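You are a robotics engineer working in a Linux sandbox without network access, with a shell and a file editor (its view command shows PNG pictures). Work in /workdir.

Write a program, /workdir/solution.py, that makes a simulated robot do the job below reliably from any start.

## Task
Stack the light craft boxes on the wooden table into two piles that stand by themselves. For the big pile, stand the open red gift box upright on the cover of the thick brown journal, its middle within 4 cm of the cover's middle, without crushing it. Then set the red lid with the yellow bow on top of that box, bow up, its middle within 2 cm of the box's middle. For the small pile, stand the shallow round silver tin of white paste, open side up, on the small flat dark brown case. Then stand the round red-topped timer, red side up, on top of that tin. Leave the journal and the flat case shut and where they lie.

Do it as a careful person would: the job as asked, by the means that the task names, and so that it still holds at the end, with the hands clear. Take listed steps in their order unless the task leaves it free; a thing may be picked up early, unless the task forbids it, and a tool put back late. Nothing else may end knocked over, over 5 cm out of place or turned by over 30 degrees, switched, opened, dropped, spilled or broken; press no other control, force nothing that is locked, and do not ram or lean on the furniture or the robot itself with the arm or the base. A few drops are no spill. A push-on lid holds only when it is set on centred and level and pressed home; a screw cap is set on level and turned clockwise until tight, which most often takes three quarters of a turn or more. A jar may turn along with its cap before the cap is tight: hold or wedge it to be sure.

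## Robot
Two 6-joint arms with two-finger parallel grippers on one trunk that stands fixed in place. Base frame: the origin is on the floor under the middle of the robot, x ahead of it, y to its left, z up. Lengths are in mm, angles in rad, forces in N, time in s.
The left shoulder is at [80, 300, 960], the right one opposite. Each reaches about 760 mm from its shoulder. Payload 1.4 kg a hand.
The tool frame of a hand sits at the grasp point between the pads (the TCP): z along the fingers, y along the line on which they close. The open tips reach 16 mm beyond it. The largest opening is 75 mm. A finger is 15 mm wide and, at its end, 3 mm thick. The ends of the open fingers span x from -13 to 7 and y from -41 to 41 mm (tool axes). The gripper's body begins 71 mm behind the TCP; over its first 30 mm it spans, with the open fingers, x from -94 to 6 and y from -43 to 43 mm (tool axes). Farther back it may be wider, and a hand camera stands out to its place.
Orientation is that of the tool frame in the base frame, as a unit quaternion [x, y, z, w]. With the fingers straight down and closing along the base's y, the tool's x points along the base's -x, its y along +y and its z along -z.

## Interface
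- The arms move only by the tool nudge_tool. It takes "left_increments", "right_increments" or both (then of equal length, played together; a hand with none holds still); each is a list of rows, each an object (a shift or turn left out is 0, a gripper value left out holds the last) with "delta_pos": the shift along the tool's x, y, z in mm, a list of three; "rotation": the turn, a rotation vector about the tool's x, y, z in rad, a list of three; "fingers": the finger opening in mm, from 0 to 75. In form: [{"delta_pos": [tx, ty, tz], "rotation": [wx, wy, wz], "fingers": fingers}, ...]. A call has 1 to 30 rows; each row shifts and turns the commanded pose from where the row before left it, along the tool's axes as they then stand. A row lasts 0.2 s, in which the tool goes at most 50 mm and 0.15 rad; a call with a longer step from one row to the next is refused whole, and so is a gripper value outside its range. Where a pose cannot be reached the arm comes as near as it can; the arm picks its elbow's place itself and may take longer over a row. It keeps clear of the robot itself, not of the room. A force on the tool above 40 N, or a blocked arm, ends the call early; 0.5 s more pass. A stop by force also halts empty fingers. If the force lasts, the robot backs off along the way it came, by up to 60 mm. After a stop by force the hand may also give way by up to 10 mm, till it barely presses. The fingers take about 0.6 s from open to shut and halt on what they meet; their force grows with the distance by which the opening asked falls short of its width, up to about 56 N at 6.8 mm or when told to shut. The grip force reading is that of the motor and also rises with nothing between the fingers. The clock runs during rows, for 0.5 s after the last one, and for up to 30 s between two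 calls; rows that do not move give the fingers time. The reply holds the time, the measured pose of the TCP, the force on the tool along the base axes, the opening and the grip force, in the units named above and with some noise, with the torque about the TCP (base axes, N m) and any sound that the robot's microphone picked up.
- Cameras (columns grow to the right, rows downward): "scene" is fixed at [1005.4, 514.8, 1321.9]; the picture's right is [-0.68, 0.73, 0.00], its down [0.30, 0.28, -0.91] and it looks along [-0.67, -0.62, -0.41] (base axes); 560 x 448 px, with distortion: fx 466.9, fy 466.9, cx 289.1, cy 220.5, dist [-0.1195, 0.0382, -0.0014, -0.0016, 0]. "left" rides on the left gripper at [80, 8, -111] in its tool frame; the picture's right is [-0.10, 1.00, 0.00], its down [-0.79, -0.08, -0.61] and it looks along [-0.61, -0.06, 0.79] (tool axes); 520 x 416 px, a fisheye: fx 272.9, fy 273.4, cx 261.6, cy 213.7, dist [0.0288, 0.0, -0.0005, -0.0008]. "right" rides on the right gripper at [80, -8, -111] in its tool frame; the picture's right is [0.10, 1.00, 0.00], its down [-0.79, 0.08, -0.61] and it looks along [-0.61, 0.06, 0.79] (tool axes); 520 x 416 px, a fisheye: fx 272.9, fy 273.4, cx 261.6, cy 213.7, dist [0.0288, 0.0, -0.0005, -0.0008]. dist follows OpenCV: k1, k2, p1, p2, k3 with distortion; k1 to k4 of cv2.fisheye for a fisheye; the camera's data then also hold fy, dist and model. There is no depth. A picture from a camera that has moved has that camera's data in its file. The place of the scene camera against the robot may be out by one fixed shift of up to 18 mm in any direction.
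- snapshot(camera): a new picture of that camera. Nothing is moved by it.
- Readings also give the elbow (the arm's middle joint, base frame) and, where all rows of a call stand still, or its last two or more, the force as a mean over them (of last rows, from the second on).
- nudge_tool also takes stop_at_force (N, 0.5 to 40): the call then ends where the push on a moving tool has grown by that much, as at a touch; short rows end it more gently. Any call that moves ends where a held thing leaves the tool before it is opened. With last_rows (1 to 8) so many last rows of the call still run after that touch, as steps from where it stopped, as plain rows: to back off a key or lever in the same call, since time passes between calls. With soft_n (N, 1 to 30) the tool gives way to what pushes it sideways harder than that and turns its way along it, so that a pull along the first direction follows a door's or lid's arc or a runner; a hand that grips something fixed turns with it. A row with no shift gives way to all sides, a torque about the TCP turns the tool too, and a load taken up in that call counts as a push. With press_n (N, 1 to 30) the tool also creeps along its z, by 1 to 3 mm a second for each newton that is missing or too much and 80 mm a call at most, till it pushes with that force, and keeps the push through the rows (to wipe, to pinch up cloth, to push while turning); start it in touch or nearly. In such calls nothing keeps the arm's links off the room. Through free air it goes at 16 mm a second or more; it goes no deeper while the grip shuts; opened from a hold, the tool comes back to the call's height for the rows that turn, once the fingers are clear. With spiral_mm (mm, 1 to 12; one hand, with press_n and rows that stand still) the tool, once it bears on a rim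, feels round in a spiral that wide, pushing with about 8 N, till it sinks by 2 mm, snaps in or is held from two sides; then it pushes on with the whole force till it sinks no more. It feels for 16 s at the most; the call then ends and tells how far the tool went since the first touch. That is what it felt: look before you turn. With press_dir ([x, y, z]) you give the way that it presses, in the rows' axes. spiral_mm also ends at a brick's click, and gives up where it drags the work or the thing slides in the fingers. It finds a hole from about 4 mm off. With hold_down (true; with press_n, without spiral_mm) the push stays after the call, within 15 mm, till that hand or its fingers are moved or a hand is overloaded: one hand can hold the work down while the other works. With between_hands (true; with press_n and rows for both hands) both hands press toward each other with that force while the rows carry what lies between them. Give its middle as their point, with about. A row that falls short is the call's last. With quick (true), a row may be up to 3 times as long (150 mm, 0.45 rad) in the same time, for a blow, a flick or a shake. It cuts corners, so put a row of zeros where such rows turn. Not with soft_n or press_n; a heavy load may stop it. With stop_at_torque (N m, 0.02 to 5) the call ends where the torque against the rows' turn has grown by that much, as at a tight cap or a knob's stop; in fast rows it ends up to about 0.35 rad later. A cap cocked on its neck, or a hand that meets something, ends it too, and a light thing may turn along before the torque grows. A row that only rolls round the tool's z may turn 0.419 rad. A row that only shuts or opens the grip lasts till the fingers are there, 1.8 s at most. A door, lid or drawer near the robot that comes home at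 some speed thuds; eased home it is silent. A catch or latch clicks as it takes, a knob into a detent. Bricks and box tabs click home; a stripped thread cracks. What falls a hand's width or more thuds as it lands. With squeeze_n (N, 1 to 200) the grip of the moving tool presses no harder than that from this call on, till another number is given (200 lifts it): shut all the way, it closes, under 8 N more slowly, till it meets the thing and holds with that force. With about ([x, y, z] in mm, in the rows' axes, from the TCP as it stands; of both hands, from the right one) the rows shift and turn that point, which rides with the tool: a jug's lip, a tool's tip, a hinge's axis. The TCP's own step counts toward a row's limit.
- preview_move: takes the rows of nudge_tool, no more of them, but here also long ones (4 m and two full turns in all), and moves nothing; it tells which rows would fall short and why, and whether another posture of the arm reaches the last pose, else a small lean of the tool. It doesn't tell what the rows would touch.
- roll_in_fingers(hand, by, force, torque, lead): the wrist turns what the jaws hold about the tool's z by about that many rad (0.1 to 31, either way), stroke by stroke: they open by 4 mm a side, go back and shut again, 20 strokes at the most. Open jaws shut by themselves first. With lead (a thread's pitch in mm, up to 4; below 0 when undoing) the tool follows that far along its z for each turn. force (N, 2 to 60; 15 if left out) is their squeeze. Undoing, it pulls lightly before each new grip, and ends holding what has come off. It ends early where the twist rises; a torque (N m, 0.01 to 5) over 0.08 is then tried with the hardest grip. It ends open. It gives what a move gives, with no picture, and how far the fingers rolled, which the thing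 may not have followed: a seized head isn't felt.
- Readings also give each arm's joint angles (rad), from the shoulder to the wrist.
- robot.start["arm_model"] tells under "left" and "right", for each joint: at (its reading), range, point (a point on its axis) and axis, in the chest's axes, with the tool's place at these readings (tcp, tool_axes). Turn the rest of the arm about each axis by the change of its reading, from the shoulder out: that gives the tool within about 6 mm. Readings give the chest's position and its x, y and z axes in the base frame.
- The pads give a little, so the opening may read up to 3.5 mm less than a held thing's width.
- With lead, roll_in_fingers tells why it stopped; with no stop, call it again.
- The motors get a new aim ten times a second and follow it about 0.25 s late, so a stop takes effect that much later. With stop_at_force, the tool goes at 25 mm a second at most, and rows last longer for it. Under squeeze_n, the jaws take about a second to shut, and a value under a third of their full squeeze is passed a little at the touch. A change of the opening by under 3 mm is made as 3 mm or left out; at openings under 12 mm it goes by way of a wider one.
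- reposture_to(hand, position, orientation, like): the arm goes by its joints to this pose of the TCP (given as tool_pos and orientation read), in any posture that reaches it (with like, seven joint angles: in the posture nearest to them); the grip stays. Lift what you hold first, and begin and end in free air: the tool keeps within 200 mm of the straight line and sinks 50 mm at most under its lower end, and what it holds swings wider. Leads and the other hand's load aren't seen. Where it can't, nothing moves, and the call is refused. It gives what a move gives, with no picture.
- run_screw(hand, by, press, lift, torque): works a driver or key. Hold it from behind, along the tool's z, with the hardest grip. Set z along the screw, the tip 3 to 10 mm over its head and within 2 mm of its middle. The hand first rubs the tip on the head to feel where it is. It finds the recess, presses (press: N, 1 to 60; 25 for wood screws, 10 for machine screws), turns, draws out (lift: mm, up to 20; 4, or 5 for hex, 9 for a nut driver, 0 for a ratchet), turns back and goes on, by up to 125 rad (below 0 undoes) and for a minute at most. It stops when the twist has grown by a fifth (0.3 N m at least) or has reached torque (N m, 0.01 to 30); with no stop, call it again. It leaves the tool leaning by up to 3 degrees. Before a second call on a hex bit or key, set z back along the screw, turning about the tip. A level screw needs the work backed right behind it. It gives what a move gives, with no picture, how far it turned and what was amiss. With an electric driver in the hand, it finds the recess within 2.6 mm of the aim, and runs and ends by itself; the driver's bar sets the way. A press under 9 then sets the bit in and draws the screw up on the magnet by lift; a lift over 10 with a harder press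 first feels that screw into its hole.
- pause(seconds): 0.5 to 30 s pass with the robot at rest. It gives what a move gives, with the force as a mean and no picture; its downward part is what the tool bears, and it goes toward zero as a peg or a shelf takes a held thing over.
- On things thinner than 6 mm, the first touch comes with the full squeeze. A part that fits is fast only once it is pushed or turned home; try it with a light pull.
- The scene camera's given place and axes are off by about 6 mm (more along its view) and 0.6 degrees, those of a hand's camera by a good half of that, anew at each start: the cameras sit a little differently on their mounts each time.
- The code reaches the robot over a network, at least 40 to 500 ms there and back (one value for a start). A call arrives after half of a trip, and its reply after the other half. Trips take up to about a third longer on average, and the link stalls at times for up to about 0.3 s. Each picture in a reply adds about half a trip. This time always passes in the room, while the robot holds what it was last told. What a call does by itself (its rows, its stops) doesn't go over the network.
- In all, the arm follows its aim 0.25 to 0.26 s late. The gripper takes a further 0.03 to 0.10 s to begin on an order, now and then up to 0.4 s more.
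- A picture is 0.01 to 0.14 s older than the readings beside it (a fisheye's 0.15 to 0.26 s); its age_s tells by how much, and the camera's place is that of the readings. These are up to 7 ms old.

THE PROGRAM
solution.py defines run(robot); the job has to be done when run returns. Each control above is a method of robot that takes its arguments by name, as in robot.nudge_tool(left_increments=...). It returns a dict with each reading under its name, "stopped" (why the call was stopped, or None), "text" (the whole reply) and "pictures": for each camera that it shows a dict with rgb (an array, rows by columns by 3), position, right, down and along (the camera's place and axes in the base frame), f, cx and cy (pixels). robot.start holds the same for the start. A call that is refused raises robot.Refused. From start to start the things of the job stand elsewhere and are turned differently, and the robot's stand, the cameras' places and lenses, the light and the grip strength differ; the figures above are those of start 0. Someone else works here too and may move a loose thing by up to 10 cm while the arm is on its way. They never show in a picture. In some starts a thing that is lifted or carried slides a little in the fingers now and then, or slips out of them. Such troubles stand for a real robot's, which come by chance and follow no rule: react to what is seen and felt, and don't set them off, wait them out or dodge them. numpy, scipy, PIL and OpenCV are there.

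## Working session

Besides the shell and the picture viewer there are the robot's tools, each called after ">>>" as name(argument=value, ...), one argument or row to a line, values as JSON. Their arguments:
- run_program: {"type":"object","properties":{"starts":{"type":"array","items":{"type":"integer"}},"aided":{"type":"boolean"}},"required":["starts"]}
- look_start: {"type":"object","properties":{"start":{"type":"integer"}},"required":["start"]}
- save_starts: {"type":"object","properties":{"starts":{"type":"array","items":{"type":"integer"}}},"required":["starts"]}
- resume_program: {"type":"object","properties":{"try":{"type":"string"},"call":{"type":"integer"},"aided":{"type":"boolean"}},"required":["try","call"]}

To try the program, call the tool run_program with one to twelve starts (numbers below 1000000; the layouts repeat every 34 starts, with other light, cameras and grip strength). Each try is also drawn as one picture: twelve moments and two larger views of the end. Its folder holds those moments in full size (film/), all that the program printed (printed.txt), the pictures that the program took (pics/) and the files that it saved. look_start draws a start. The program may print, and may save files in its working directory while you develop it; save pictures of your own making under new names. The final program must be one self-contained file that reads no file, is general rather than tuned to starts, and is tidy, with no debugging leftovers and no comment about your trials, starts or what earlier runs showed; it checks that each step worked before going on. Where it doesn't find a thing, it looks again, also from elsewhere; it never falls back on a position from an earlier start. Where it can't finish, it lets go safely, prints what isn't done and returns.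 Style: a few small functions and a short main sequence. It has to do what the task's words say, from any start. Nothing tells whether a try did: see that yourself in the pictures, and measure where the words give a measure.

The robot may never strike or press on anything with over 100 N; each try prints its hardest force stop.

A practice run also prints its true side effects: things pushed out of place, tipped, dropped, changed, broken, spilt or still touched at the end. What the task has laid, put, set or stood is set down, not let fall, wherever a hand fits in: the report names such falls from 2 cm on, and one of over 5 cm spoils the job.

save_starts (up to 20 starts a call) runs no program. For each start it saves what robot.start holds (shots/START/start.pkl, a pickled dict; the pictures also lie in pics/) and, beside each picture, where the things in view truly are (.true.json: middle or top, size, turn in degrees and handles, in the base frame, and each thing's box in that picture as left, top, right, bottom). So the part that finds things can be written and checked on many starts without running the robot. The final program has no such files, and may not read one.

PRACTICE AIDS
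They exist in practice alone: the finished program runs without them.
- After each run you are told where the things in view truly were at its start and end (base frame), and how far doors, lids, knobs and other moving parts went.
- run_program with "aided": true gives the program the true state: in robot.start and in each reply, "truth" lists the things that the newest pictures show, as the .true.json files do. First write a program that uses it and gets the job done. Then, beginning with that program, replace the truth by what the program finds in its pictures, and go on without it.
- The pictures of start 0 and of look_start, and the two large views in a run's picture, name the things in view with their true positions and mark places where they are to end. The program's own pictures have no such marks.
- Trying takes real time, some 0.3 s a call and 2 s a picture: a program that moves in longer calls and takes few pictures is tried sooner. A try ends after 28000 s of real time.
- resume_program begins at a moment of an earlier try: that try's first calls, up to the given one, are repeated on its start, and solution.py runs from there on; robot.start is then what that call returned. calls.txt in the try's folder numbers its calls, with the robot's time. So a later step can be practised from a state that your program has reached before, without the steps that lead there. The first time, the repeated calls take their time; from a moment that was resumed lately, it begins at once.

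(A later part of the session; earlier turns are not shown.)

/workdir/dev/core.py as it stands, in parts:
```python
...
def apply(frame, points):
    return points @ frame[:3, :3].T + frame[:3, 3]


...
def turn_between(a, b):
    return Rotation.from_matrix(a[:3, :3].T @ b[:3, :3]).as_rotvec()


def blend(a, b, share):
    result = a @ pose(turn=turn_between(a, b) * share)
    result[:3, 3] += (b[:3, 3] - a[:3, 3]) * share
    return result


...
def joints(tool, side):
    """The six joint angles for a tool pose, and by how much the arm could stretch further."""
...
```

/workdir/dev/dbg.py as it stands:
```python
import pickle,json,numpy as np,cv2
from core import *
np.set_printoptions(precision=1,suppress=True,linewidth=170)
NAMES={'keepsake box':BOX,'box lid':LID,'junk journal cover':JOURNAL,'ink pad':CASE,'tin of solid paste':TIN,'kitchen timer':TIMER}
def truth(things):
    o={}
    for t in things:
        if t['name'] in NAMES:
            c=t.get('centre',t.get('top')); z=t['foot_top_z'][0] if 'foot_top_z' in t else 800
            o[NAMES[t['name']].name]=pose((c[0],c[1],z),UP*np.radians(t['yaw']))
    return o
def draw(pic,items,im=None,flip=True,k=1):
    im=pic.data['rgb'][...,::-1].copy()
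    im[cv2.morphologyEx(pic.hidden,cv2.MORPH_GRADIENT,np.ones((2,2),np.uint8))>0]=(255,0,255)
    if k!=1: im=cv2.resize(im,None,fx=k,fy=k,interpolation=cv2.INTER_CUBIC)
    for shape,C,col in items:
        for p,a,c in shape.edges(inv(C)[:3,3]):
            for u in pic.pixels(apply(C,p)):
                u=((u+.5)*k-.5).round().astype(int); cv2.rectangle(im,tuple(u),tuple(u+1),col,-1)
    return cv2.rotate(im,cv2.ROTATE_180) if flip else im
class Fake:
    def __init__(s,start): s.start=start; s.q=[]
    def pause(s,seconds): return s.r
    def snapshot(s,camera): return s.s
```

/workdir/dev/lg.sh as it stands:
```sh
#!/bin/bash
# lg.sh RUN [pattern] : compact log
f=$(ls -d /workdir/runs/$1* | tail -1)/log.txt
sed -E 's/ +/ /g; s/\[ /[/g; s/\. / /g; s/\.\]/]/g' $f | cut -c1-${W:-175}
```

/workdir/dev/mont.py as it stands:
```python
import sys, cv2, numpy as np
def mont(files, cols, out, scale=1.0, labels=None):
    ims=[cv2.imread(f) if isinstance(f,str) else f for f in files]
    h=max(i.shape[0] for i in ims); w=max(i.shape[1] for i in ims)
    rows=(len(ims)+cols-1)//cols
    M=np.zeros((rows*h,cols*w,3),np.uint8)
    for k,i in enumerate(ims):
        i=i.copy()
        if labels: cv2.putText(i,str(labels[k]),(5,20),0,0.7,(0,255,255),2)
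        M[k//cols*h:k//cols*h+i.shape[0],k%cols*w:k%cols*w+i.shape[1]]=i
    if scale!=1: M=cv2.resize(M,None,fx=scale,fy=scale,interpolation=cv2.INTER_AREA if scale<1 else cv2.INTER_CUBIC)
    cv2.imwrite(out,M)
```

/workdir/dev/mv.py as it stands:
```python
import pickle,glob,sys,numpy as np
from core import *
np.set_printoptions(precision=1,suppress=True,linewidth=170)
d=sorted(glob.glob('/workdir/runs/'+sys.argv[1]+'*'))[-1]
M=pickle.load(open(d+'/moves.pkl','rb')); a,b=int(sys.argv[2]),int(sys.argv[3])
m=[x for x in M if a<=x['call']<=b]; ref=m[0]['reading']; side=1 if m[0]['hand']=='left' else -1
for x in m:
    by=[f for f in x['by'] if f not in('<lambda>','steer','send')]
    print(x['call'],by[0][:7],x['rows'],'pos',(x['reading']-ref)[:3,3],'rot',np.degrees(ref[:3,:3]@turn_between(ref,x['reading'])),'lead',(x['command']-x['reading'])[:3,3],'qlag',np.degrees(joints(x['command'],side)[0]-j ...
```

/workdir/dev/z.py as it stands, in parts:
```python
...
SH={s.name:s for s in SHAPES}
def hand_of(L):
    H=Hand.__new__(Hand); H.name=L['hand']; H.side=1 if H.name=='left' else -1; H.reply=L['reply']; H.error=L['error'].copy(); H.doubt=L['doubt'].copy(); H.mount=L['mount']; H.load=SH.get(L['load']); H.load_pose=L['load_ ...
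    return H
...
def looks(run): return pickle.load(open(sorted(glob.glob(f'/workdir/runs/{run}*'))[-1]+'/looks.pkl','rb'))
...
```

```bash
cd /workdir/dev; ./lg.sh 022_start13 | sed -n '/look 20 /,/look 33 /p' | grep -v " T " | cut -c1-160; ./lg.sh 022_start31 | tail -40 | cut -c1-200
```

```text
look 20 survey left call 119 t148 [299.8 216.5 1100.1] w 75.0
 lid NONE 10 [563.4 57.8 800 ] 0.19/0.95/0 0.18/0.86/0
 box NONE 10 [614.8 495.9 800 ] 0.29/1.00/0 0.31/0.84/0
 timer [530.3 135.5 800 ] [-0 -0 0] d S 0.99/1.00/1 0.99/1.00/1 err [1.3 0.8 0.2 1.2 -0.2 -0.5]
 tin [466.2 -10.7 800 ] [-0 -0 0] d S 0.98/1.00/0 0.67/0.94/0 err [1.8 0.8 0.3 1.4 -0 -0.2]
 case [869.5 241.7 800 ] [0 0 109.1] d S 0.77/0.90/0 0.72/1.00/0 err [1.7 0.9 0.5 1.4 0.2 -0.1]
 journal NONE 10 [817.1 246.8 800 ] 0.60/0.73/0 0.47/1.00/0
look 21 find left call 122 t156 [705.7 244.4 913.1] w 75.0
 case NONE 9 [832 229.3 800 ] 0.39/1.00/0
 case NONE 10 [780.7 -70.1 800 ] 0.62/0.66/0 0.55/0.71/1
 case loose NONE 9 [845 215.5 802.9] 0.62/1.00/0
look 22 seek left call 125 t162 [301.6 214.4 1096.8] w 75.0
 case [586.5 -21.1 800 ] [-0 -0 0.6] d S 0.98/0.84/1 0.97/0.84/0 err [1.6 1.1 0.9 1.5 0.9 -0.3]
look 23 find left call 128 t167 [490 -8.6 942.7] w 75.0
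 case [555.2 -30 800 ] [-0 -0 1.3] d [-31.4 -8.9] 0.92/1.00/0 err [2.1 0.8 1.1 1.5 1 0.5]
look 24 find left call 131 t170 [421.9 11.2 948.9] w 75.0
 tin [428.5 -12.3 800 ] [-0 -0 0] d [-21.7 -9.6] 0.76/1.00/0 err [2 0.8 1.2 1.5 1 1.1]
PICK tin tilt 30 heading -45 bearing -40
look 25 pick_up left call 134 t173 [403.8 16 872.9] w 75.0
 tin [422.8 -12.3 800 ] [-0 -0 0] d [-5.8 -0 ] 0.93/1.00/0 err [2.6 -0.7 2.6 1.3 1 1.7]
 home 1 miss [0.8 0.5 1.1] turn 0.5 lead [-2.2 -0.4 -5.5] slack 169
look 26 pick_up left call 138 t176 [396.1 15.7 827.2] w 75.0
 tin [418.9 -10.5 800 ] [-0 -0 0] d [-3.9 1.8] 0.87/1.00/0 err [2.5 -0.6 3 1.4 0.8 3.3]
 home 2 miss [-0.8 -0.3 -1.1] turn 0.2 lead [-1.8 -0.3 -3.8] slack 172
 home 1 miss [-0.6 -0.3 -0.4] turn 0.3 lead [0.1 -0.2 -2.4] slack 136
 grip (0, 16) 71.6 13.7 call 143
look 27 sight left call 148 t188 [546.6 -28.4 882.5] w 71.6
 load tin [1.7 -0.3 0.8] [-0.3 -0.6 0.2] 0.82/0.71 n1 at [550 -29.7 855.6] [0.3 -0.3 -29.4]
 case NONE 9 [586.9 -48.4 800 ] 0.67/0.60/0
 case NONE 10 [884.6 -197 800 ] 0.61/1.00/1 0.55/1.00/0
 lower 8 miss [1.5 -1.5 -2.2] lead [1.5 -3.1 -6 ] call 157
PRINT Trying again: the case is no longer where it was.
look 28 find left call 166 t207 [389.3 3.9 950.8] w 74.8
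 tin [427 -13.6 800 ] [0 -0 -45] d [8.1 -3.1] 0.97/1.00/0 err [2.4 -0.6 3.1 1.4 0.8 3.6]
look 29 find left call 169 t210 [505.1 -6.4 937.3] w 74.8
 case [554.2 -25.1 800 ] [-0 -0 1.9] d [-0.7 3.6] 0.96/1.00/0 err [2.3 -0.3 3.1 1.3 0.9 4.1]
PICK tin tilt 30 heading -45 bearing -41
look 30 pick_up left call 172 t214 [400.4 15.4 871.9] w 74.8
 tin [423.6 -14.2 800 ] [0 -0 -45] d [-2.5 -1.3] 0.98/1.00/0 err [2.4 -0.6 3.4 1.2 1 4.2]
 home 1 miss [0.1 0.2 0.5] turn 0.4 lead [-1.7 0.6 -5.2] slack 168
look 31 pick_up left call 176 t217 [396.2 13.6 826.4] w 74.8
 tin [419.4 -11.5 800 ] [0 -0 -45] d [-4.3 2.8] 0.92/1.00/0 err [2.3 -0.3 3.5 1.2 0.9 4.7]
 home 5 miss [-0.7 0.3 -1.2] turn 0.3 lead [3.6 -2.7 8.3] slack 168
 home 2 miss [-1.5 1.1 -1.9] turn 0.3 lead [-0.9 1.5 -4.5] slack 139
 grip (0, 16) 71.6 14.7 call 185
look 32 sight left call 190 t231 [542.3 -22.6 880.7] w 71.6
 load tin [0.8 -0.2 0.6] [-0.2 -0.6 0.1] 0.86/0.71 n1 at [546.9 -25.5 855.4] [0.1 -0.4 -28.8]
 case [549.4 -25 800 ] [-0 -0 2.1] d [-2.2 -1.1] 1.00/0.71/1 err [2 -0.2 3.7 1.2 1 4.1]
look 33 put_round left call 193 t234 [539.7 -21.9 852.8] w 71.6
 File "/workdir/dev/wrap.py", line 24, in <lambda>
 old=getattr(cls,name); setattr(cls,name,lambda *a,**k: fn(old,*a,**k))
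 ~~^^^^^^^^^^^^
 File "/workdir/dev/wrap.py", line 65, in pick_up
 log('PICK',shape.name,'tilt %.0f'%(180-np.degrees(np.arccos(hold[2,2]))),'heading %.0f'%heading_of(place),'bearing %.0f'%H.bearing(place)); return old(H,shape,place,hold)
 ~~~^^^^^^^^^^^^^^^^^^^^
 File "/workdir/dev/core.py", line 730, in pick_up
 raise Trouble(f"the {shape.name} is no longer where it was")
core.Trouble: the lid is no longer where it was

During handling of the above exception, another exception occurred:

Traceback (most recent call last):
 File "/workdir/dev/wrap.py", line 77, in run
 try: core.run(Spy(robot))
 ~~~~~~~~^^^^^^^^^^^^
 File "/workdir/dev/core.py", line 898, in run
 if not stack(hand, pile[:height]):
 ~~~~~^^^^^^^^^^^^^^^^^^^^^
 File "/workdir/dev/core.py", line 887, in stack
 let_go(hand)
 ~~~~~~^^^^^^
 File "/workdir/dev/core.py", line 759, in let_go
 hand.move(raised(hand.tool @ pose(UP * -45), 25), stride=10)
 ~~~~~~~~~^^^^^^^^^^^^^^^^^^^^^^^^^^^^^^^^^^^^^^^^^^^^^^^^^^^
 File "/workdir/dev/core.py", line 455, in move
 self.steer([self.as_read(tool) for tool in tools], stride)
 ~~~~~~~~~~^^^^^^^^^^^^^^^^^^^^^^^^^^^^^^^^^^^^^^^^^^^^^^^^
 File "/workdir/dev/core.py", line 452, in steer
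 self.send(rows)
 ~~~~~~~~~^^^^^^
 File "/workdir/dev/wrap.py", line 24, in <lambda>
 old=getattr(cls,name); setattr(cls,name,lambda *a,**k: fn(old,*a,**k))
 ~~^^^^^^^^^^^^
 File "/workdir/dev/wrap.py", line 69, in send
 try: return old(H,rows,**k)
 ~~~^^^^^^^^^^^^
 File "/workdir/dev/core.py", line 437, in send
 raise Trouble(f"the {self.name} arm stopped short: {self.reply['stopped'] or 'out of reach'}")
core.Trouble: the right arm stopped short: out of reach
```

```bash
cd /workdir/dev; python3 z.py 022_start13 27,32,24,26 2 60,40,460,380; ./lg.sh 022_start31 | sed -n '/look 9 /,/Traceback/p' | cut -c1-190 | head -40
```

```text
27 case 0.34/0.65 [556.3 -48.6 800. ]
32 case 1.00/0.71 [549.8 -24.9 800. ]
24 tin 0.78/1.00 [428.3 -12.6 800. ]
26 tin 0.87/1.00 [418.3  -9.6 800. ]
look 9 find right call 48 t69 [469.6 -124.2 959.5] w 74.8
 T e box [710, -188] y92 t0 z837 | x lid [508, -121] y93 t0 z800
 lid [501.4 -115.1 800 ] [0 -0 93] d [-0.5 1.3] 1.00/1.00/0 err [0.6 0.1 1.1 0.5 3.5 4.5]
PICK lid tilt 25 heading 93 bearing 23
look 10 pick_up right call 51 t75 [503.6 -144 911.8] w 74.8
 T e box [710, -188] y92 t0 z837 | x lid [465, -84] y93 t0 z800
 lid [459.9 -79.1 800 ] [0 -0 93.4] d [-41.6 36 ] 0.94/0.90/0 err [0.6 0.1 1.1 0.4 3.5 4.3]
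PRINT Trying again: the lid is no longer where it was.
 !! 53 None right hand out of reach, approached as far as the arm can: row 8 (row 8: joint 4 at its end (1 is at the shoulder); short by 11.0 mm and 0.0 rad)
Traceback (most recent call last):
```

View /workdir/dev/m.png

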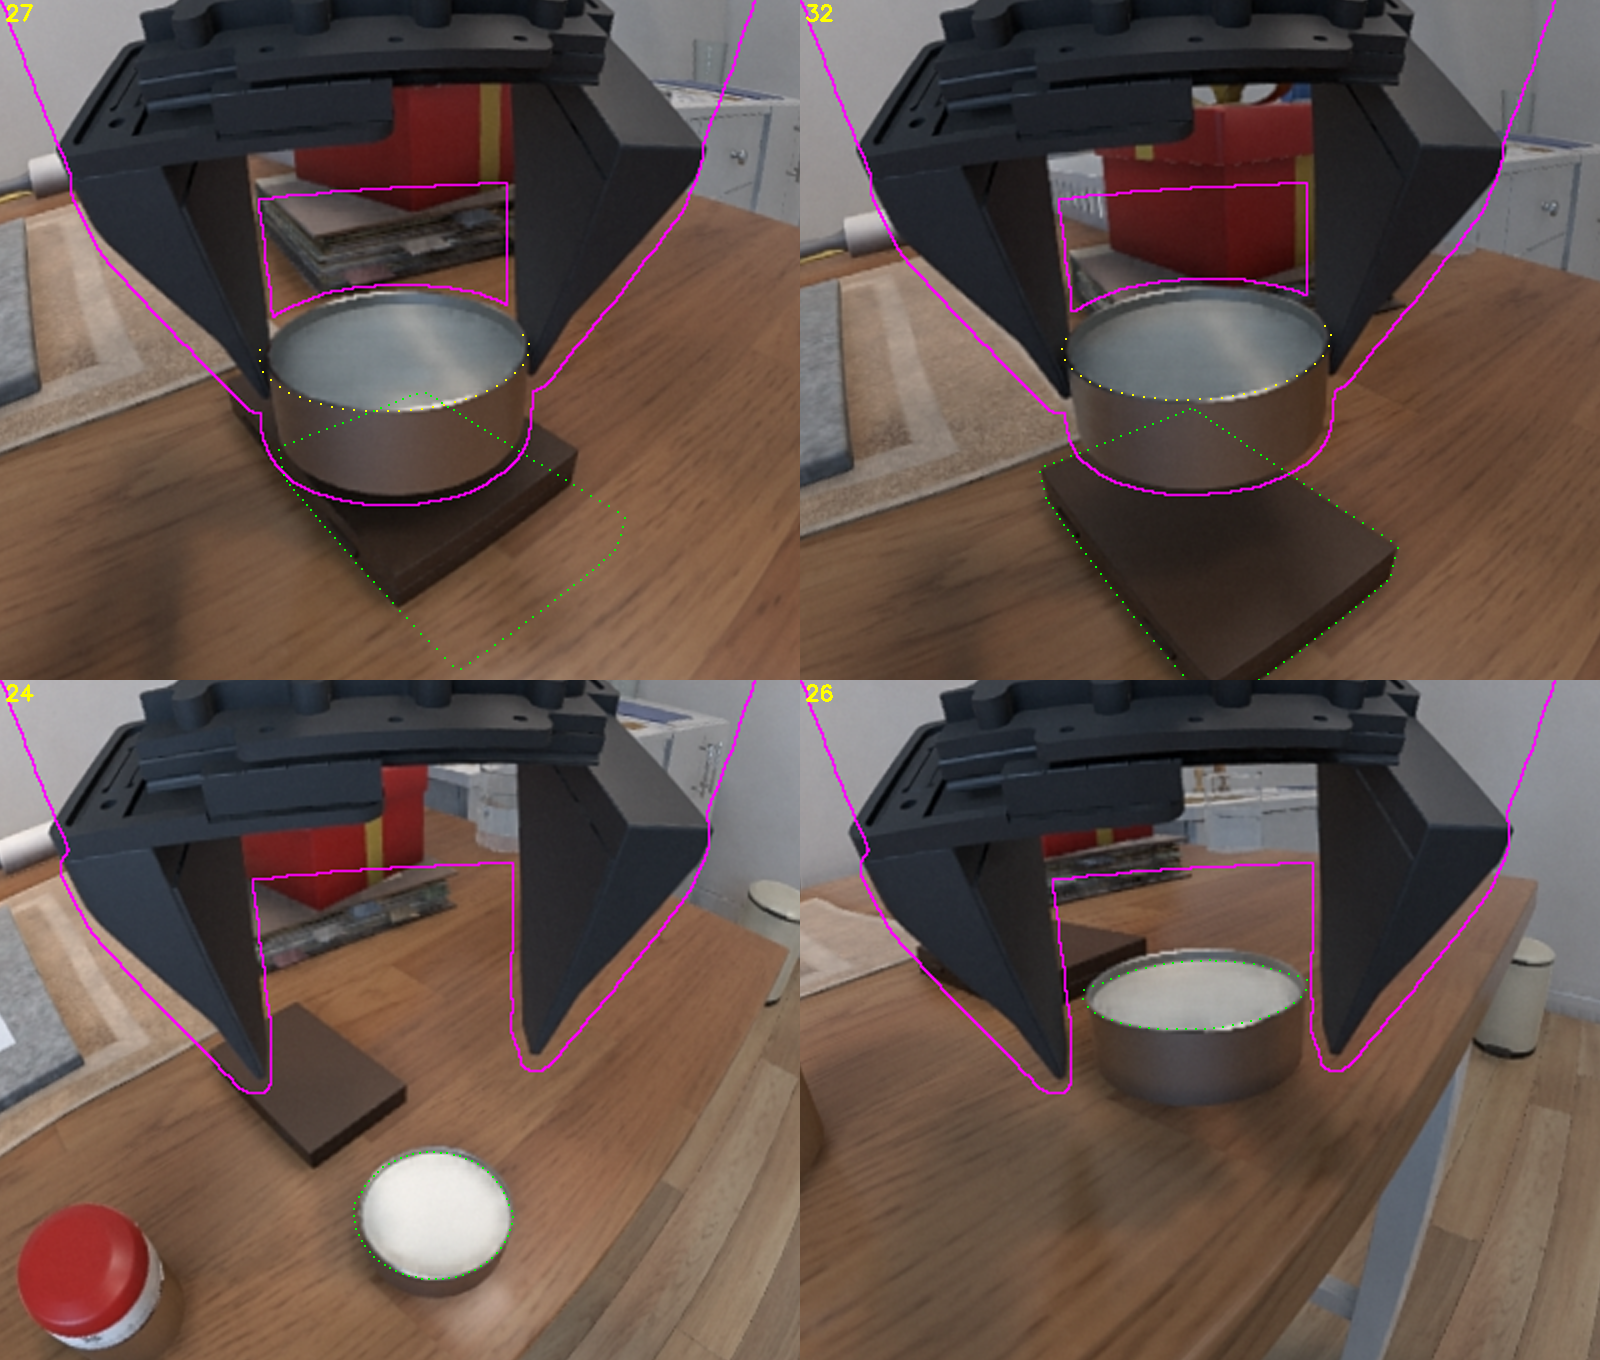

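```bash
cd /workdir/dev; ./lg.sh 022_start13 | sed -n '/look 26 /,/look 34 /p' | grep -A1 "^look" | cut -c1-160; python3 mv.py 022_start13 143 158 | cut -c1-170; python3 - <<'E'
from z import *
A=looks('022_start13')
for n in(27,32):
    L=A[n-1]; print({k:(np.round(v,2) if k not in('model',) else v) for k,v in L['data'].items() if k not in('rgb','dist')}); print(L['reply']['left_tool_pos'],L['reply']['left_joint angles'],L['reply']['left_ft_force'])
    for t in L['truth']: print('  ',t['name'],t.get('centre'),t.get('foot_top_z'),t.get('tilt'),t.get('box'))
E
sed -n 140,152p ../runs/022_start13/calls.txt | cut -c1-200
```

```text
look 26 pick_up left call 138 t176 [396.1 15.7 827.2] w 75.0
 T paste [433, -6] y-165 t0 z800 | timer [498, 138] y129 t0 z800
--
look 27 sight left call 148 t188 [546.6 -28.4 882.5] w 71.6
 T paste [546, -18] y-149 t4 z835 | timer [498, 138] y129 t0 z800
--
look 28 find left call 166 t207 [389.3 3.9 950.8] w 74.8
 T paste [436, -7] y-164 t0 z800 | timer [498, 138] y129 t0 z800
--
look 29 find left call 169 t210 [505.1 -6.4 937.3] w 74.8
 T paste [436, -7] y-164 t0 z800 | timer [498, 138] y129 t0 z800
--
look 30 pick_up left call 172 t214 [400.4 15.4 871.9] w 74.8
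 T paste [436, -7] y-164 t0 z800 | timer [498, 138] y129 t0 z800
--
look 31 pick_up left call 176 t217 [396.2 13.6 826.4] w 74.8
 T paste [436, -7] y-164 t0 z800 | timer [498, 138] y129 t0 z800
--
look 32 sight left call 190 t231 [542.3 -22.6 880.7] w 71.6
 T paste [557, -22] y-148 t0 z858 | timer [498, 138] y129 t0 z800
--
look 33 put_round left call 193 t234 [539.7 -21.9 852.8] w 71.6
 T paste [557, -22] y-148 t1 z827 | timer [498, 138] y129 t0 z800
--
look 34 find left call 205 t245 [501.6 0.2 950.6] w 74.6
143 grip 1 pos [0. 0. 0.] rot [0. 0. 0.] lead [ 0.4 -0.4 -2.1] qlag [ 0.6 -0.6  0.4] f [-3.3  2.7  1.8]
144 move 4 pos [-5.2  5.1 11.5] rot [1.2 1.3 0. ] lead [ 4.4 -4.4 13.4] qlag [-1.1 -0.9  0.2] f [ 4.5 -2.8 -2.4]
145 move 3 pos [-4.5  5.6 61.1] rot [1.1 1.2 0. ] lead [ 3.3 -3.7 14.3] qlag [-1.1 -1.   0.3] f [-0.8  0.7 -4.2]
146 move 9 pos [136.  -22.1  67.3] rot [-1.2  0.1 15.5] lead [-0.   3.7 -5.5] qlag [ 0.6 -0.3  0.6] f [-11.4   8.2  -2.1]
149 move 15 pos [ 3.7 -1.2 29.8] rot [-0.2 -0.   0.5] lead [-3.3  1.2 -8.4] qlag [ 0.5  0.9 -0.6] f [-0.6 -0.3  2.1]
150 lower 1 pos [ 0.   1.6 22.4] rot [0.4 0.7 0.4] lead [-1.  -1.  -4.5] qlag [ 0.3  0.6 -1.1] f [ 2.  -2.3  0.9]
151 lower 1 pos [-2.8  3.2 16.1] rot [0.7 1.1 0.4] lead [ 2.  -3.2 -1.7] qlag [ 0.5 -0.2 -0.9] f [-1.8  0.7  0.9]
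152 lower 1 pos [-2.   2.9 10.5] rot [0.9 1.2 0.5] lead [ 2.5 -4.3  0.4] qlag [ 0.4 -0.4 -0.9] f [-1.7  1.8 -0.2]
153 lower 1 pos [-1.8  2.   6.8] rot [1.  1.3 0.3] lead [ 3.4 -4.7  0.6] qlag [ 0.5 -0.5 -0.9] f [-1.9  2.2 -0.4]
154 lower 1 pos [-1.4  1.8  1.2] rot [1.1 1.4 0.4] lead [ 4.1 -5.5  2.7] qlag [ 0.4 -0.8 -0.7] f [-6.5  7.  -0.5]
155 lower 1 pos [0.2 0.9 0. ] rot [0.9 1.2 0.4] lead [ 3.5 -5.5  0.4] qlag [ 0.7 -0.8 -0.7] f [-4.1  3.7  0.1]
156 lower 1 pos [ 1.  -0.2 -0.3] rot [0.7 1.  0.3] lead [ 3.1 -5.  -2.8] qlag [ 1.  -0.7 -0.9] f [-2.7  2.5  1.1]
157 lower 1 pos [ 2.6 -2.1 -0.6] rot [0.3 0.7 0.3] lead [ 1.5 -3.1 -6. ] qlag [ 1.2 -0.4 -0.9] f [-4.5  3.8  2.9]
158 grip 1 pos [ 3.1 -2.3 -0.3] rot [0.2 0.5 0.3] lead [ 1.  -2.9 -6.3] qlag [ 1.3 -0.5 -0.5] f [-2.8  3.4  2.1]
{'position': array([446.2,  31.6, 950.8]), 'right': array([0.6, 0.8, 0. ]), 'down': array([ 0.2, -0.2,  0.9]), 'along': array([ 0.8, -0.5, -0.3]), 'f': np.float64(272.9), 'cx': np.float64(261.6), 'cy': np.float64(213.7), 'fy': np.float64(273.4), 'model': 'fisheye', 'age_s': np.float64(0.22)}
[554.6, -39.4, 905.4] [0.599, 1.075, 0.0, 0.564, 0.904, 1.585, 0.089] [-12.0, 8.6, -3.9]
   keepsake box [741.0, -185.0, 886.0] [837.0, 934.0] 0 None
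   junk journal cover None None None None
   box lid [742.0, -185.0, 934.0] [908.0, 960.0] 0 None
   tin of solid paste [546.0, -18.0, 850.0] [835.0, 865.0] 4 None
   ink pad [560.0, -22.0, 807.0] [800.0, 814.0] 0 None
   kitchen timer [498.0, 138.0, 817.0] [800.0, 834.0] 0 None
   ink pad lid [560.0, -22.0, 814.0] None None None
   dial [498.0, 138.0, 848.0] None None None
   journal cover [733.0, -176.0, 836.0] None None None
   junk journal [730.0, -176.0, 817.0] [800.0, 835.0] 0 None
   filler flap [790.0, 238.0, 914.0] None None None
   spray button [793.0, 250.0, 943.0] None None None
   steam dial [797.0, 269.0, 945.0] None None None
   iron [807.0, 312.0, 880.0] [817.0, 943.0] 0 None
   heat dial [810.0, 326.0, 885.0] None None None
   wool pressing mat [850.0, 303.0, 810.0] [804.0, 817.0] 0 None
{'position': array([442.3,  34.2, 946. ]), 'right': array([0.6, 0.8, 0. ]), 'down': array([ 0.2, -0.2,  1. ]), 'along': array([ 0.8, -0.5, -0.3]), 'f': np.float64(272.9), 'cx': np.float64(261.6), 'cy': np.float64(213.7), 'fy': np.float64(273.4), 'model': 'fisheye', 'age_s': np.float64(0.23)}
[552.8, -35.0, 902.5] [0.597, 0.997, 0.0, 0.731, 0.801, 1.599, 0.099] [-11.0, 7.6, -3.6]
   keepsake box [741.0, -185.0, 886.0] [837.0, 934.0] 0 None
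   junk journal cover None None None None
   box lid [742.0, -185.0, 934.0] [908.0, 960.0] 0 None
   tin of solid paste [557.0, -22.0, 870.0] [858.0, 882.0] 0 None
   ink pad [560.0, -22.0, 807.0] [800.0, 814.0] 0 None
   kitchen timer [498.0, 138.0, 817.0] [800.0, 834.0] 0 None
   ink pad lid [560.0, -22.0, 814.0] None None None
   dial [498.0, 138.0, 848.0] None None None
   journal cover [733.0, -176.0, 836.0] None None None
   junk journal [730.0, -176.0, 817.0] [800.0, 835.0] 0 None
   filler flap [790.0, 238.0, 914.0] None None None
   spray button [793.0, 250.0, 943.0] None None None
   steam dial [797.0, 269.0, 945.0] None None None
   iron [807.0, 312.0, 880.0] [817.0, 943.0] 0 None
   heat dial [810.0, 326.0, 885.0] None None None
   filling cup [710.0, -430.0, 847.0] [800.0, 895.0] 0 None
140 178.2 s nudge_tool
141 179.8 s nudge_tool
142 180.6 s nudge_tool
143 181.5 s nudge_tool
144 182.9 s nudge_tool
145 184.1 s nudge_tool
146 186.4 s nudge_tool
147 187.5 s pause
148 187.6 s snapshot
149 191.9 s nudge_tool
150 192.6 s nudge_tool
151 193.4 s nudge_tool
152 194.1 s nudge_tool
```

```bash
cd /workdir/dev; cat > t13.py <<'E'
from z import *
import glob,os
for d in sorted(glob.glob('/workdir/runs/0*')):
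    if not os.path.exists(d+'/moves.pkl') or d.split('/')[-1][:3] not in sys.argv[1].split(','): continue
    M=pickle.load(open(d+'/moves.pkl','rb'))
    for L in pickle.load(open(d+'/looks.pkl','rb')):
        if L['load'] not in sys.argv[2].split(',') or not L['truth']: continue
        H=hand_of(L); t=[t for t in L['truth'] if NAMES.get(t['name']) is SH[L['load']]]
        if not t: continue
        t=t[0]; h={'tin':12,'timer':17,'box':48,'lid':26}[L['load']]
        c=lambda T:apply(T@H.load_pose,UP*h)
        m=min(M,key=lambda m:norm(m['reading']-H.reading))
        print(d[-8:],'%2d %-9s %-5s'%(L['n'],L['tag'],L['load']),'true-read',(t['centre']-c(H.reading)).round(),'true-est',(t['centre']-c(H.tool)).round(),'tilt',t['tilt'],'q',np.degrees(joints(H.reading,H.side)[0][1:5]).round(),'lag',np.degrees(joints(m['command'],H.side)[0]-joints(H.reading,H.side)[0])[1:5],'slack %.0f'%joints(H.reading,H.side)[1])
E
python3 t13.py 022 tin,timer
```

```text
_start13 27 sight     tin   true-read [-14.  24. -42.] true-est [ -5.  12. -19.] tilt 4 q [62. 33. 52.  1.] lag [-12.9  28.3 -26.5   2.8] slack 7
_start13 32 sight     tin   true-read [ -1.  17. -21.] true-est [10.  4.  2.] tilt 0 q [57. 42. 46.  2.] lag [ 0.9 -1.7  0.7  0.3] slack 15
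_start13 33 put_round tin   true-read [  0.  17. -20.] true-est [13.  3.  1.] tilt 1 q [59. 46. 42.  2.] lag [ 0.4 -0.9 -0.3 -0. ] slack 20
_start13 38 sight     timer true-read [  2.  17. -22.] true-est [16.  4. -0.] tilt 1 q [48. 58. 31.  4.] lag [ 0.6 -2.2  0.3  0. ] slack 37
_start13 39 put_round timer true-read [  2.  18. -21.] true-est [17.  4.  1.] tilt 2 q [49. 63. 26.  4.] lag [-0.5 -0.7 -0.9 -0.3] slack 47
_start24 25 sight     tin   true-read [ 0.  1. -4.] true-est [0. 1. 0.] tilt 0 q [51. 55. 45. -2.] lag [ 0.6 -0.5 -0.5 -0.2] slack 33
_start24 26 put_round tin   true-read [ 0.  2. -3.] true-est [0. 1. 1.] tilt 0 q [52. 58. 41. -2.] lag [ 0.6 -0.1 -0.7 -0.6] slack 38
_start24 31 sight     timer true-read [-1.  5. -3.] true-est [-1.  4. -1.] tilt 1 q [53. 48. 50. -2.] lag [ 1.2 -3.   0.8  0. ] slack 23
_start24 32 put_round timer true-read [-0.  4. -3.] true-est [ 0.  3. -1.] tilt 2 q [53. 54. 45. -2.] lag [ 0.  -0.5 -1.  -0.3] slack 31
_start26 19 sight     tin   true-read [-2. -3.  8.] true-est [-14.  -1.   1.] tilt 1 q [37. 80. 36. -3.] lag [ 0.5 -1.  -0.5 -0.3] slack 84
_start26 20 put_round tin   true-read [-3. -2.  8.] true-est [-15.  -1.   2.] tilt 1 q [39. 83. 32. -2.] lag [ 0.4  0.1 -1.3  0.1] slack 90
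_start26 25 sight     timer true-read [-2. -4.  7.] true-est [-16.  -4.   0.] tilt 1 q [38. 74. 43. -3.] lag [ 0.3 -1.2 -0.7  0.4] slack 70
_start26 26 put_round timer true-read [-1. -4.  6.] true-est [-15.  -4.   0.] tilt 1 q [39. 78. 38. -3.] lag [ 0.3 -0.4 -1.2  0.3] slack 78
_start27 28 sight     tin   true-read [  1.  12. -12.] true-est [14.  9. -1.] tilt 0 q [50. 56. 40.  3.] lag [ 0.1  0.2 -0.7  0. ] slack 35
_start27 29 put_round tin   true-read [  0.  11. -11.] true-est [14.  9.  0.] tilt 1 q [51. 61. 36.  3.] lag [ 0.5 -0.2 -0.5  0.1] slack 43
_start27 34 sight     timer true-read [ -1.  10. -10.] true-est [14.  8. -1.] tilt 1 q [52. 48. 46.  3.] lag [-0.1 -0.3 -0.8  0.2] slack 23
_start27 35 put_round timer true-read [ -2.  10. -12.] true-est [13.  7. -2.] tilt 3 q [52. 56. 39.  3.] lag [-0.7 -0.5  0.3 -0.3] slack 35
_start29 25 sight     tin   true-read [-2. -2. -1.] true-est [-7. -4.  0.] tilt 1 q [55. 48. 48. -2.] lag [ 0.2 -0.1 -0.6 -0.4] slack 23
_start29 26 put_round tin   true-read [-2. -2. -0.] true-est [-7. -4.  1.] tilt 1 q [55. 53. 44. -2.] lag [ 0.4  0.  -0.8 -0.3] slack 29
_start29 31 sight     timer true-read [-1.  0. -2.] true-est [-5. -3. -1.] tilt 2 q [59. 37. 57. -3.] lag [-0.9  1.2 -1.8 -0.5] slack 11
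_start29 32 put_round timer true-read [-1.  1. -1.] true-est [-5. -3.  0.] tilt 5 q [57. 47. 48. -3.] lag [-1.4  0.7 -0.9 -0.3] slack 21
```

```bash
cd /workdir/dev; python3 - <<'E'
from z import *
np.set_printoptions(precision=3)
for run,calls,ns in(('022_start13',(145,146,149,187,188),(27,32)),):
    M=pickle.load(open(f'/workdir/runs/{run}/moves.pkl','rb')); A=looks(run)
    for m in M:
        if m['call'] in calls: print(m['call'],'before',m['before'][:3,3].round(1),'cmd',m['command'][:3,3].round(1),'read',m['reading'][:3,3].round(1),m['q'],'qcmd',joints(m['command'],1)[0],'slack %.0f'%joints(m['command'],1)[1])
    for n in ns:
        r=A[n-1]['reply']; print(n,r['t'],r['left_tool_pos'],r['left_joint angles'],r['left_elbow'],joints(hand_of(A[n-1]).reading,1))
# drift between end of a move and the pause after it, all runs
import glob,os
for d in sorted(glob.glob('/workdir/runs/022*')):
    M=pickle.load(open(d+'/moves.pkl','rb')); out=[]
    for a,b in zip(M,M[1:]):
        if a['hand']==b['hand'] and b['call']>a['call']+1:
            dd=(b['before']-a['reading'])[:3,3]
            if norm(dd)>2.5: out.append('%d:%s sl%.0f'%(a['call'],dd.round().astype(int),joints(a['command'],1 if a['hand']=='left' else -1)[1]))
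    print(d[-7:],' '.join(out))
E
```

```text
145 before [417.3 -15.  855.1] cmd [421.3 -18.2 919. ] read [418.  -14.5 904.7] [0.702, 0.468, 0.0, 1.606, 0.492, 1.503, -0.059] qcmd [-0.705  0.449  1.589  0.496 -0.064  0.055] slack 113
146 before [418.  -14.5 904.7] cmd [558.5 -38.5 905.4] read [558.5 -42.2 910.9] [0.599, 1.075, 0.0, 0.553, 0.892, 1.585, 0.089] qcmd [-0.595  1.089  0.54   0.908  0.02  -0.095] slack 6
149 before [554.6 -39.4 905.4] cmd [422.9 -20.1 865. ] read [426.2 -21.3 873.4] [0.702, 0.522, 0.0, 1.667, 0.346, 1.504, -0.052] qcmd [-0.703  0.533  1.682  0.334 -0.072  0.056] slack 128
187 before [419.9 -16.1 851.5] cmd [424.4 -21.  918.6] read [420.1 -19.  903.4] [0.709, 0.483, 0.0, 1.59, 0.489, 1.511, -0.054] qcmd [-0.706  0.457  1.583  0.483 -0.061  0.053] slack 112
188 before [420.1 -19.  903.4] cmd [557.1 -33.3 903.3] read [552.7 -34.7 901.2] [0.597, 0.997, 0.0, 0.737, 0.796, 1.599, 0.099] qcmd [-0.592  1.015  0.695  0.815  0.032 -0.104] slack 13
27 187.5 [554.6, -39.4, 905.4] [0.599, 1.075, 0.0, 0.564, 0.904, 1.585, 0.089] [267.9, 158.0, 1086.1] (array([-0.599,  1.074,  0.568,  0.901,  0.014, -0.089]), np.float64(6.896260772657399))
32 231.4 [552.8, -35.0, 902.5] [0.597, 0.997, 0.0, 0.731, 0.801, 1.599, 0.099] [259.8, 164.1, 1102.9] (array([-0.597,  1.   ,  0.725,  0.803,  0.027, -0.099]), np.float64(15.08960820990552))
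start13 146:[-4  3 -6] sl6 170:[-2  1 -3] sl150 203:[0 0 6] sl10
start24 
start26 
start27 29:[ 0 -1 -9] sl10
start29 
start31 
```

```bash
cd /workdir/dev; python3 t13.py 022 box,lid | cut -c1-170; ./lg.sh 022_start27 | grep -B1 -A5 "call 31 " | cut -c1-170;  python3 mv.py 022_start13 199 206 | cut -c1-170
```

```text
_start13  7 sight     box   true-read [-2.  2. -9.] true-est [ 2. -8. -2.] tilt 8 q [  9.  97.  27. -15.] lag [-0.9  0.1 -0.1  0.5] slack 129
_start13  8 put_box   box   true-read [ -1.  -2. -12.] true-est [  5. -11.  -2.] tilt 1 q [ 65.  28.  32. -15.] lag [-0.  -0.2 -0.7  0.1] slack 4
_start13 13 turn_lid  lid   true-read [-0. -4. -4.] true-est [ 9. -9. -1.] tilt 0 q [ 18. 106.  31.  -8.] lag [-0.2 -0.5  0.1 -0.1] slack 159
_start13 18 sight     lid   true-read [ 0. -1. -8.] true-est [ 6. -9. -0.] tilt 10 q [40. 68.  4. -7.] lag [ 0.6 -0.  -1.1  0.1] slack 56
_start24  9 sight     box   true-read [-2.  0. -0.] true-est [-2. -2.  1.] tilt 25 q [ 22.  79.  32. -13.] lag [ 0.2 -0.4 -0.4  0.1] slack 81
_start24 10 put_box   box   true-read [-2. -0. -4.] true-est [-2. -3.  1.] tilt 1 q [ 68.  33.   7. -17.] lag [ 0.9 -1.8 -0.   0.4] slack 7
_start24 15 sight     lid   true-read [-4. -1. -2.] true-est [-4. -3.  0.] tilt 11 q [50. 55.  6.  2.] lag [ 0.2 -0.7 -0.5 -0.5] slack 33
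_start24 16 sight     lid   true-read [-4. -3. -4.] true-est [-4. -5. -1.] tilt 4 q [49. 56.  5.  1.] lag [-1.4  0.5 -1.3 -0.4] slack 34
_start24 17 sight     lid   true-read [-3. -3. -7.] true-est [-2. -5. -3.] tilt 5 q [49. 56.  4. -3.] lag [-0.7 -0.3 -0.6 -0.4] slack 35
_start24 18 sight     lid   true-read [-3. -3. -9.] true-est [-2. -5. -6.] tilt 5 q [49. 58.  1. -4.] lag [-1.4  0.2 -0.8 -0.7] slack 39
_start26  6 sight     box   true-read [-1.  1.  3.] true-est [-3.  4. -0.] tilt 7 q [  5. 100.  29. -11.] lag [ 0.3 -0.5 -0.4  0.1] slack 141
_start26  7 put_box   box   true-read [-3.  2.  2.] true-est [-4.  4. -0.] tilt 1 q [ 57.  42.  28. -13.] lag [ 0.6 -0.8 -0.   0.1] slack 16
_start26 12 sight     lid   true-read [-3. -1.  2.] true-est [-4.  2. -1.] tilt 11 q [38. 71.  4. -7.] lag [ 0.9 -0.2 -0.7 -0.4] slack 63
_start27  6 sight     box   true-read [-5. -4. -8.] true-est [ 6. -2.  5.] tilt 24 q [ 21.  80.  28. -14.] lag [ 0.6 -1.   0.7  0.2] slack 83
_start27  7 put_box   box   true-read [  1.  -7. -24.] true-est [ 8. -4. -4.] tilt 1 q [ 67.  36.   1. -17.] lag [ 0.   0.1 -0.   0. ] slack 10
_start27 16 turn_lid  lid   true-read [-3. -8. -8.] true-est [12. -3. -1.] tilt 1 q [ 30.  87.  38. -14.] lag [ 0.7 -0.9  0.8 -0.5] slack 102
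_start27 21 sight     lid   true-read [  4.  -6. -23.] true-est [11. -4.  1.] tilt 10 q [48. 56.  2. -3.] lag [ 1.1 -1.1  0.  -0.5] slack 35
_start29  7 sight     box   true-read [-5. -2.  5.] true-est [-3.  9.  1.] tilt 3 q [  5. 100.  27. -10.] lag [-0.8  0.4 -0.5  0. ] slack 141
_start29 12 sight     box   true-read [ 2. -2.  4.] true-est [6. 9. 1.] tilt 9 q [  5. 102.  27. -10.] lag [-0.6 -1.1 -0.  -0.4] slack 144
_start29 13 put_box   box   true-read [-3. -1.  1.] true-est [-1. 10.  1.] tilt 1 q [ 54.  49.  24. -12.] lag [ 1.3 -1.9  0.4 -0.1] slack 24
_start29 18 sight     lid   true-read [-2.  2. -4.] true-est [-2. 12. -0.] tilt 10 q [36. 74.  2. -3.] lag [ 0.7  0.  -1.  -0.4] slack 70
_start31  6 sight     box   true-read [-3.  2. -7.] true-est [ 1. -5. -1.] tilt 3 q [  3. 102.  27. -13.] lag [-0.7 -0.  -0.   0.3] slack 146
_start31  7 put_box   box   true-read [ -4.  -1. -10.] true-est [ 3. -6. -0.] tilt 1 q [ 61.  31.  38. -13.] lag [-0.3  1.4 -1.3 -0.2] slack 6
 journal [769.9 -56.1 800 ] [-0 0 -166.6] d [9 -0.2] 0.94/1.00/1 err [1 0 3.1 1 -1.4 3.5]
look 7 put_box right call 31 t53 [724.6 -1.1 943.4] w 2.7
 T e box [759, -64] y11 t1 z849 | x lid [482, -73] y66 t0 z800
 load box [2.2 0 2.6] [-0.2 -1.3 0.2] 1.00/0.32 n1 at [754.1 -58.4 853.7] [0.5 -0.9 11.2]
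 home 1 miss [-0.3 1.2 1.6] turn 0.6 lead [2 -2.8 -0.4] slack 8
 lower 7 miss [2.9 0.7 3.3] lead [-1.9 -2.8 -4.8] call 39
look 8 find right call 45 t69 [640.8 -94.9 968.5] w 74.9
199 lower 1 pos [0. 0. 0.] rot [0. 0. 0.] lead [ 1.6  2.4 -0.3] qlag [-0.1  0.3 -0.2] f [ 6.1 -5.8  1.9]
200 grip 1 pos [-0.2  0.4 -0.5] rot [-0.   0.1  0.1] lead [1.8 2.  0.2] qlag [-0.1  0.2 -0.2] f [ 5.6 -4.   0.8]
201 move 7 pos [-20.5  11.9  53.8] rot [ 0.1  0.6 -0. ] lead [-1.1  0.2  9.1] qlag [-0.8 -0.4  0.8] f [ 9.8 -7.5  1.7]
202 grip 1 pos [-21.9  12.6  53.5] rot [ 0.3  0.6 -0. ] lead [ 0.3 -0.5  9.4] qlag [-0.5 -1.1  0.9] f [ 7.2 -4.2  1.5]
203 move 3 pos [-49.5  26.2 100.9] rot [ 3.2  3.8 -5.1] lead [-0.8 -2.8 10.3] qlag [ 0.9 -3.9  2.6] f [-6.4  3.3 -3.4]
206 move 7 pos [-87.2 174.4 117.8] rot [ 6.7 13.5  7.9] lead [1.6 2.9 5.1] qlag [-0.5 -0.3  0.1] f [ 8.7 -3.4  2.9]
```

```bash
cd /workdir; cat > solution.py <<'E'
def run(robot):
    r=robot.start; print(r['t'],r['left_tool_pos'],r['left_joint angles'])
    for i in range(6):
        r=robot.pause(seconds=0.5); s=robot.snapshot(camera='left')
        print(r['t'],r['left_tool_pos'],r['left_joint angles'],[(t['centre'],t['tilt']) for t in s['truth'] if 'paste' in t['name']],s['pictures']['left']['position'])
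E
```

```text
(no output)
```

>>> resume_program(
  try="022_start13",
  call=146,
  aided=true,
)

```text
start 13: the program ran to its end; ended at 193 s after 12 calls; force stops 0; side effects: paste tin is still touched; picture: runs/023_start13/film.png
truly, at the start (base frame, mm): keepsake box middle [516.0, -363.0, 848.0], turned 79.0 degrees; junk journal cover top [733.0, -176.0, 837.0], turned 169.0 degrees; box lid middle [430.0, -146.0, 826.0], turned -89.0 degrees; tin of solid paste middle [433.0, -6.0, 812.0], turned -165.0 degrees; ink pad middle [560.0, -22.0, 807.0], turned 0.0 degrees; kitchen timer middle [498.0, 138.0, 817.0], turned 129.0 degrees; dial middle [498.0, 138.0, 848.0], turned to 0.0 degrees (shut 0.0, open 355.0); wooden clapper middle [498.0, 580.0, 821.0], turned -90.0 degrees
truly, at the end (base frame, mm): keepsake box middle [741.0, -185.0, 886.0], turned 93.0 degrees; box lid middle [742.0, -185.0, 934.0], turned -177.0 degrees; tin of solid paste middle [555.0, -24.0, 871.0], turned -149.0 degrees; ink pad middle [560.0, -22.0, 807.0], turned 0.0 degrees; kitchen timer middle [498.0, 138.0, 817.0], turned 129.0 degrees; ink pad lid middle [560.0, -22.0, 814.0], turned to -0.0 degrees (shut 0.0, open 180.0); dial middle [498.0, 138.0, 848.0], turned to 0.0 degrees (shut 0.0, open 355.0); journal cover middle [733.0, -176.0, 836.0], turned to -0.0 degrees (shut 0.0, open 115.0); junk journal middle [730.0, -176.0, 817.0], turned 169.0 degrees; filler flap middle [790.0, 238.0, 914.0], turned to 0.0 degrees (shut 0.0, open 125.0); spray button middle [793.0, 250.0, 943.0], slid to -0.0 (shut 0.0, open 5.0); steam dial middle [797.0, 269.0, 945.0], turned to 0.0 degrees (shut 0.0, open 120.0); iron middle [807.0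, 312.0, 880.0], turned -103.0 degrees; heat dial middle [810.0, 326.0, 885.0], turned to 0.0 degrees (shut 0.0, open 270.0); filling cup middle [710.0, -430.0, 847.0], turned 90.0 degrees; wool pressing mat middle [850.0, 303.0, 810.0], turned -90.0 degrees
truly, parts that move: dial turns from 0 (shut) to 355 (open) degrees: 0 at the start, 0 to 0 on the way, 0 at the end; ink pad lid turns from 0 (shut) to 180 (open) degrees: -0 at the start, -0 to -0 on the way, -0 at the end; journal cover turns from 0 (shut) to 115 (open) degrees: -0 at the start, -0 to -0 on the way, -0 at the end; trigger turns from 0 (shut) to 17 (open) degrees: -0 at the start, -0 to -0 on the way, -0 at the end; filler flap turns from 0 (shut) to 125 (open) degrees: 0 at the start, 0 to 0 on the way, 0 at the end; spray button slides from 0 (shut) to 5 (open) mm: -0 at the start, -0 to -0 on the way, -0 at the end; steam dial turns from 0 (shut) to 120 (open) degrees: 0 at the start, 0 to 0 on the way, 0 at the end; heat dial turns from 0 (shut) to 270 (open) degrees: 0 at the start, 0 to 0 on the way, 0 at the end
186.4 [558.2, -42.2, 911.0] [0.599, 1.075, 0.0, 0.553, 0.892, 1.585, 0.089]
187.5 [554.4, -39.4, 905.5] [0.599, 1.075, 0.0, 0.564, 0.904, 1.585, 0.089] [([546.0, -18.0, 850.0], 4)] [446.1  31.6 951. ]
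188.7 [555.3, -40.1, 908.0] [0.599, 1.075, 0.0, 0.555, 0.906, 1.585, 0.089] [([555.0, -24.0, 871.0], 0)] [446.9  31.1 952.6]
189.8 [555.4, -40.1, 908.0] [0.599, 1.075, 0.0, 0.555, 0.906, 1.585, 0.089] [([555.0, -24.0, 871.0], 0)] [446.9  31.1 952.6]
190.9 [555.4, -40.1, 908.0] [0.599, 1.075, 0.0, 0.555, 0.908, 1.585, 0.089] [([555.0, -24.0, 871.0], 0)] [447.   31.1 952.6]
192.1 [555.5, -40.1, 908.0] [0.599, 1.075, 0.0, 0.555, 0.908, 1.585, 0.089] [([555.0, -24.0, 871.0], 0)] [447.   31.1 952.6]
193.2 [555.5, -40.1, 908.0] [0.599, 1.077, 0.0, 0.553, 0.908, 1.585, 0.089] [([555.0, -24.0, 871.0], 0)] [447.1  31.1 952.5]
```

```bash
cd /workdir; cat > dev/exp6.py <<'E'
import sys,pickle; sys.path.insert(0,'/workdir/dev')
from core import *
np.set_printoptions(precision=1,suppress=True)
def run(robot):
    M={m['call']:m for m in pickle.load(open('/workdir/runs/022_start13/moves.pkl','rb'))}
    A,B=M[145]['command'],M[146]['command']
    def go(a,b,n=None,k=250):
        if n: S=np.linspace(0,1,n+1)
        else:
            s=np.linspace(0,1,60); Q=np.array([joints(blend(a,b,x),1)[0] for x in s])
            e=np.r_[0,np.cumsum(np.maximum(norm((b-a)[:3,3])/59,k*abs(np.diff(Q,axis=0)).max(1)))]
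            S=np.interp(np.linspace(0,e[-1],int(e[-1]/18)+2),e,s)
        P=[blend(a,b,x) for x in S]
        rows=[{"delta_pos":(inv(p)@q)[:3,3].tolist(),"rotation":turn_between(p,q).tolist()} for p,q in zip(P,P[1:])]
        return robot.nudge_tool(left_increments=rows),len(rows)
    def watch(r,n):
        o=[]
        for i in range(9):
            s=robot.snapshot(camera='left'); t=[t for t in s['truth'] if 'paste' in t['name']][0]
            o.append('%d/%d'%(t['centre'][2],s['pictures']['left']['position'][2])); import time; time.sleep(0.12)
        p=robot.pause(seconds=0.5); print(n,'rows',' '.join(o),'dt %.1f'%(p['t']-r['t']))
    watch(*go(A,B,9)); go(B,A); watch(*go(A,B,k=250)); go(B,A); watch(*go(A,B,k=400))
E
cp dev/exp6.py solution.py
```

```text
(no output)
```

>>> resume_program(
  try="022_start13",
  call=145,
  aided=true,
)

```text
start 13: the program ran to its end; ended at 212 s after 35 calls; force stops 0; side effects: paste tin is still touched; picture: runs/024_start13/film.png
truly, at the start (base frame, mm): keepsake box middle [516.0, -363.0, 848.0], turned 79.0 degrees; junk journal cover top [733.0, -176.0, 837.0], turned 169.0 degrees; box lid middle [430.0, -146.0, 826.0], turned -89.0 degrees; tin of solid paste middle [433.0, -6.0, 812.0], turned -165.0 degrees; ink pad middle [560.0, -22.0, 807.0], turned 0.0 degrees; kitchen timer middle [498.0, 138.0, 817.0], turned 129.0 degrees; dial middle [498.0, 138.0, 848.0], turned to 0.0 degrees (shut 0.0, open 355.0); wooden clapper middle [498.0, 580.0, 821.0], turned -90.0 degrees
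truly, at the end (base frame, mm): keepsake box middle [741.0, -185.0, 886.0], turned 93.0 degrees; box lid middle [742.0, -185.0, 934.0], turned -177.0 degrees; tin of solid paste middle [556.0, -22.0, 865.0], turned -149.0 degrees; ink pad middle [560.0, -22.0, 807.0], turned 0.0 degrees; kitchen timer middle [498.0, 138.0, 817.0], turned 129.0 degrees; ink pad lid middle [560.0, -22.0, 814.0], turned to -0.0 degrees (shut 0.0, open 180.0); dial middle [498.0, 138.0, 848.0], turned to 0.0 degrees (shut 0.0, open 355.0); journal cover middle [733.0, -176.0, 836.0], turned to -0.0 degrees (shut 0.0, open 115.0); junk journal middle [730.0, -176.0, 817.0], turned 169.0 degrees; filler flap middle [790.0, 238.0, 914.0], turned to 0.0 degrees (shut 0.0, open 125.0); spray button middle [793.0, 250.0, 943.0], slid to -0.0 (shut 0.0, open 5.0); steam dial middle [797.0, 269.0, 945.0], turned to 0.0 degrees (shut 0.0, open 120.0); iron middle [807.0, 312.0, 880.0], turned -103.0 degrees; heat dial middle [810.0, 326.0, 885.0], turned to 0.0 degrees (shut 0.0, open 270.0); filling cup middle [710.0, -430.0, 847.0], turned 90.0 degrees; wool pressing mat middle [850.0, 303.0, 810.0], turned -90.0 degrees
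truly, parts that move: dial turns from 0 (shut) to 355 (open) degrees: 0 at the start, 0 to 0 on the way, 0 at the end; ink pad lid turns from 0 (shut) to 180 (open) degrees: -0 at the start, -0 to -0 on the way, -0 at the end; journal cover turns from 0 (shut) to 115 (open) degrees: -0 at the start, -0 to -0 on the way, -0 at the end; trigger turns from 0 (shut) to 17 (open) degrees: -0 at the start, -0 to -0 on the way, -0 at the end; filler flap turns from 0 (shut) to 125 (open) degrees: 0 at the start, 0 to 0 on the way, 0 at the end; spray button slides from 0 (shut) to 5 (open) mm: -0 at the start, -0 to -0 on the way, -0 at the end; steam dial turns from 0 (shut) to 120 (open) degrees: 0 at the start, 0 to 0 on the way, 0 at the end; heat dial turns from 0 (shut) to 270 (open) degrees: 0 at the start, 0 to 0 on the way, 0 at the end
9 rows 848/955 844/957 837/949 838/947 842/946 849/946 855/946 861/946 866/947 dt 3.0
15 rows 852/946 857/946 862/945 866/947 866/947 866/947 866/947 866/947 866/947 dt 3.0
24 rows 852/946 857/945 864/946 865/947 865/947 865/947 865/947 865/947 865/947 dt 3.0
```

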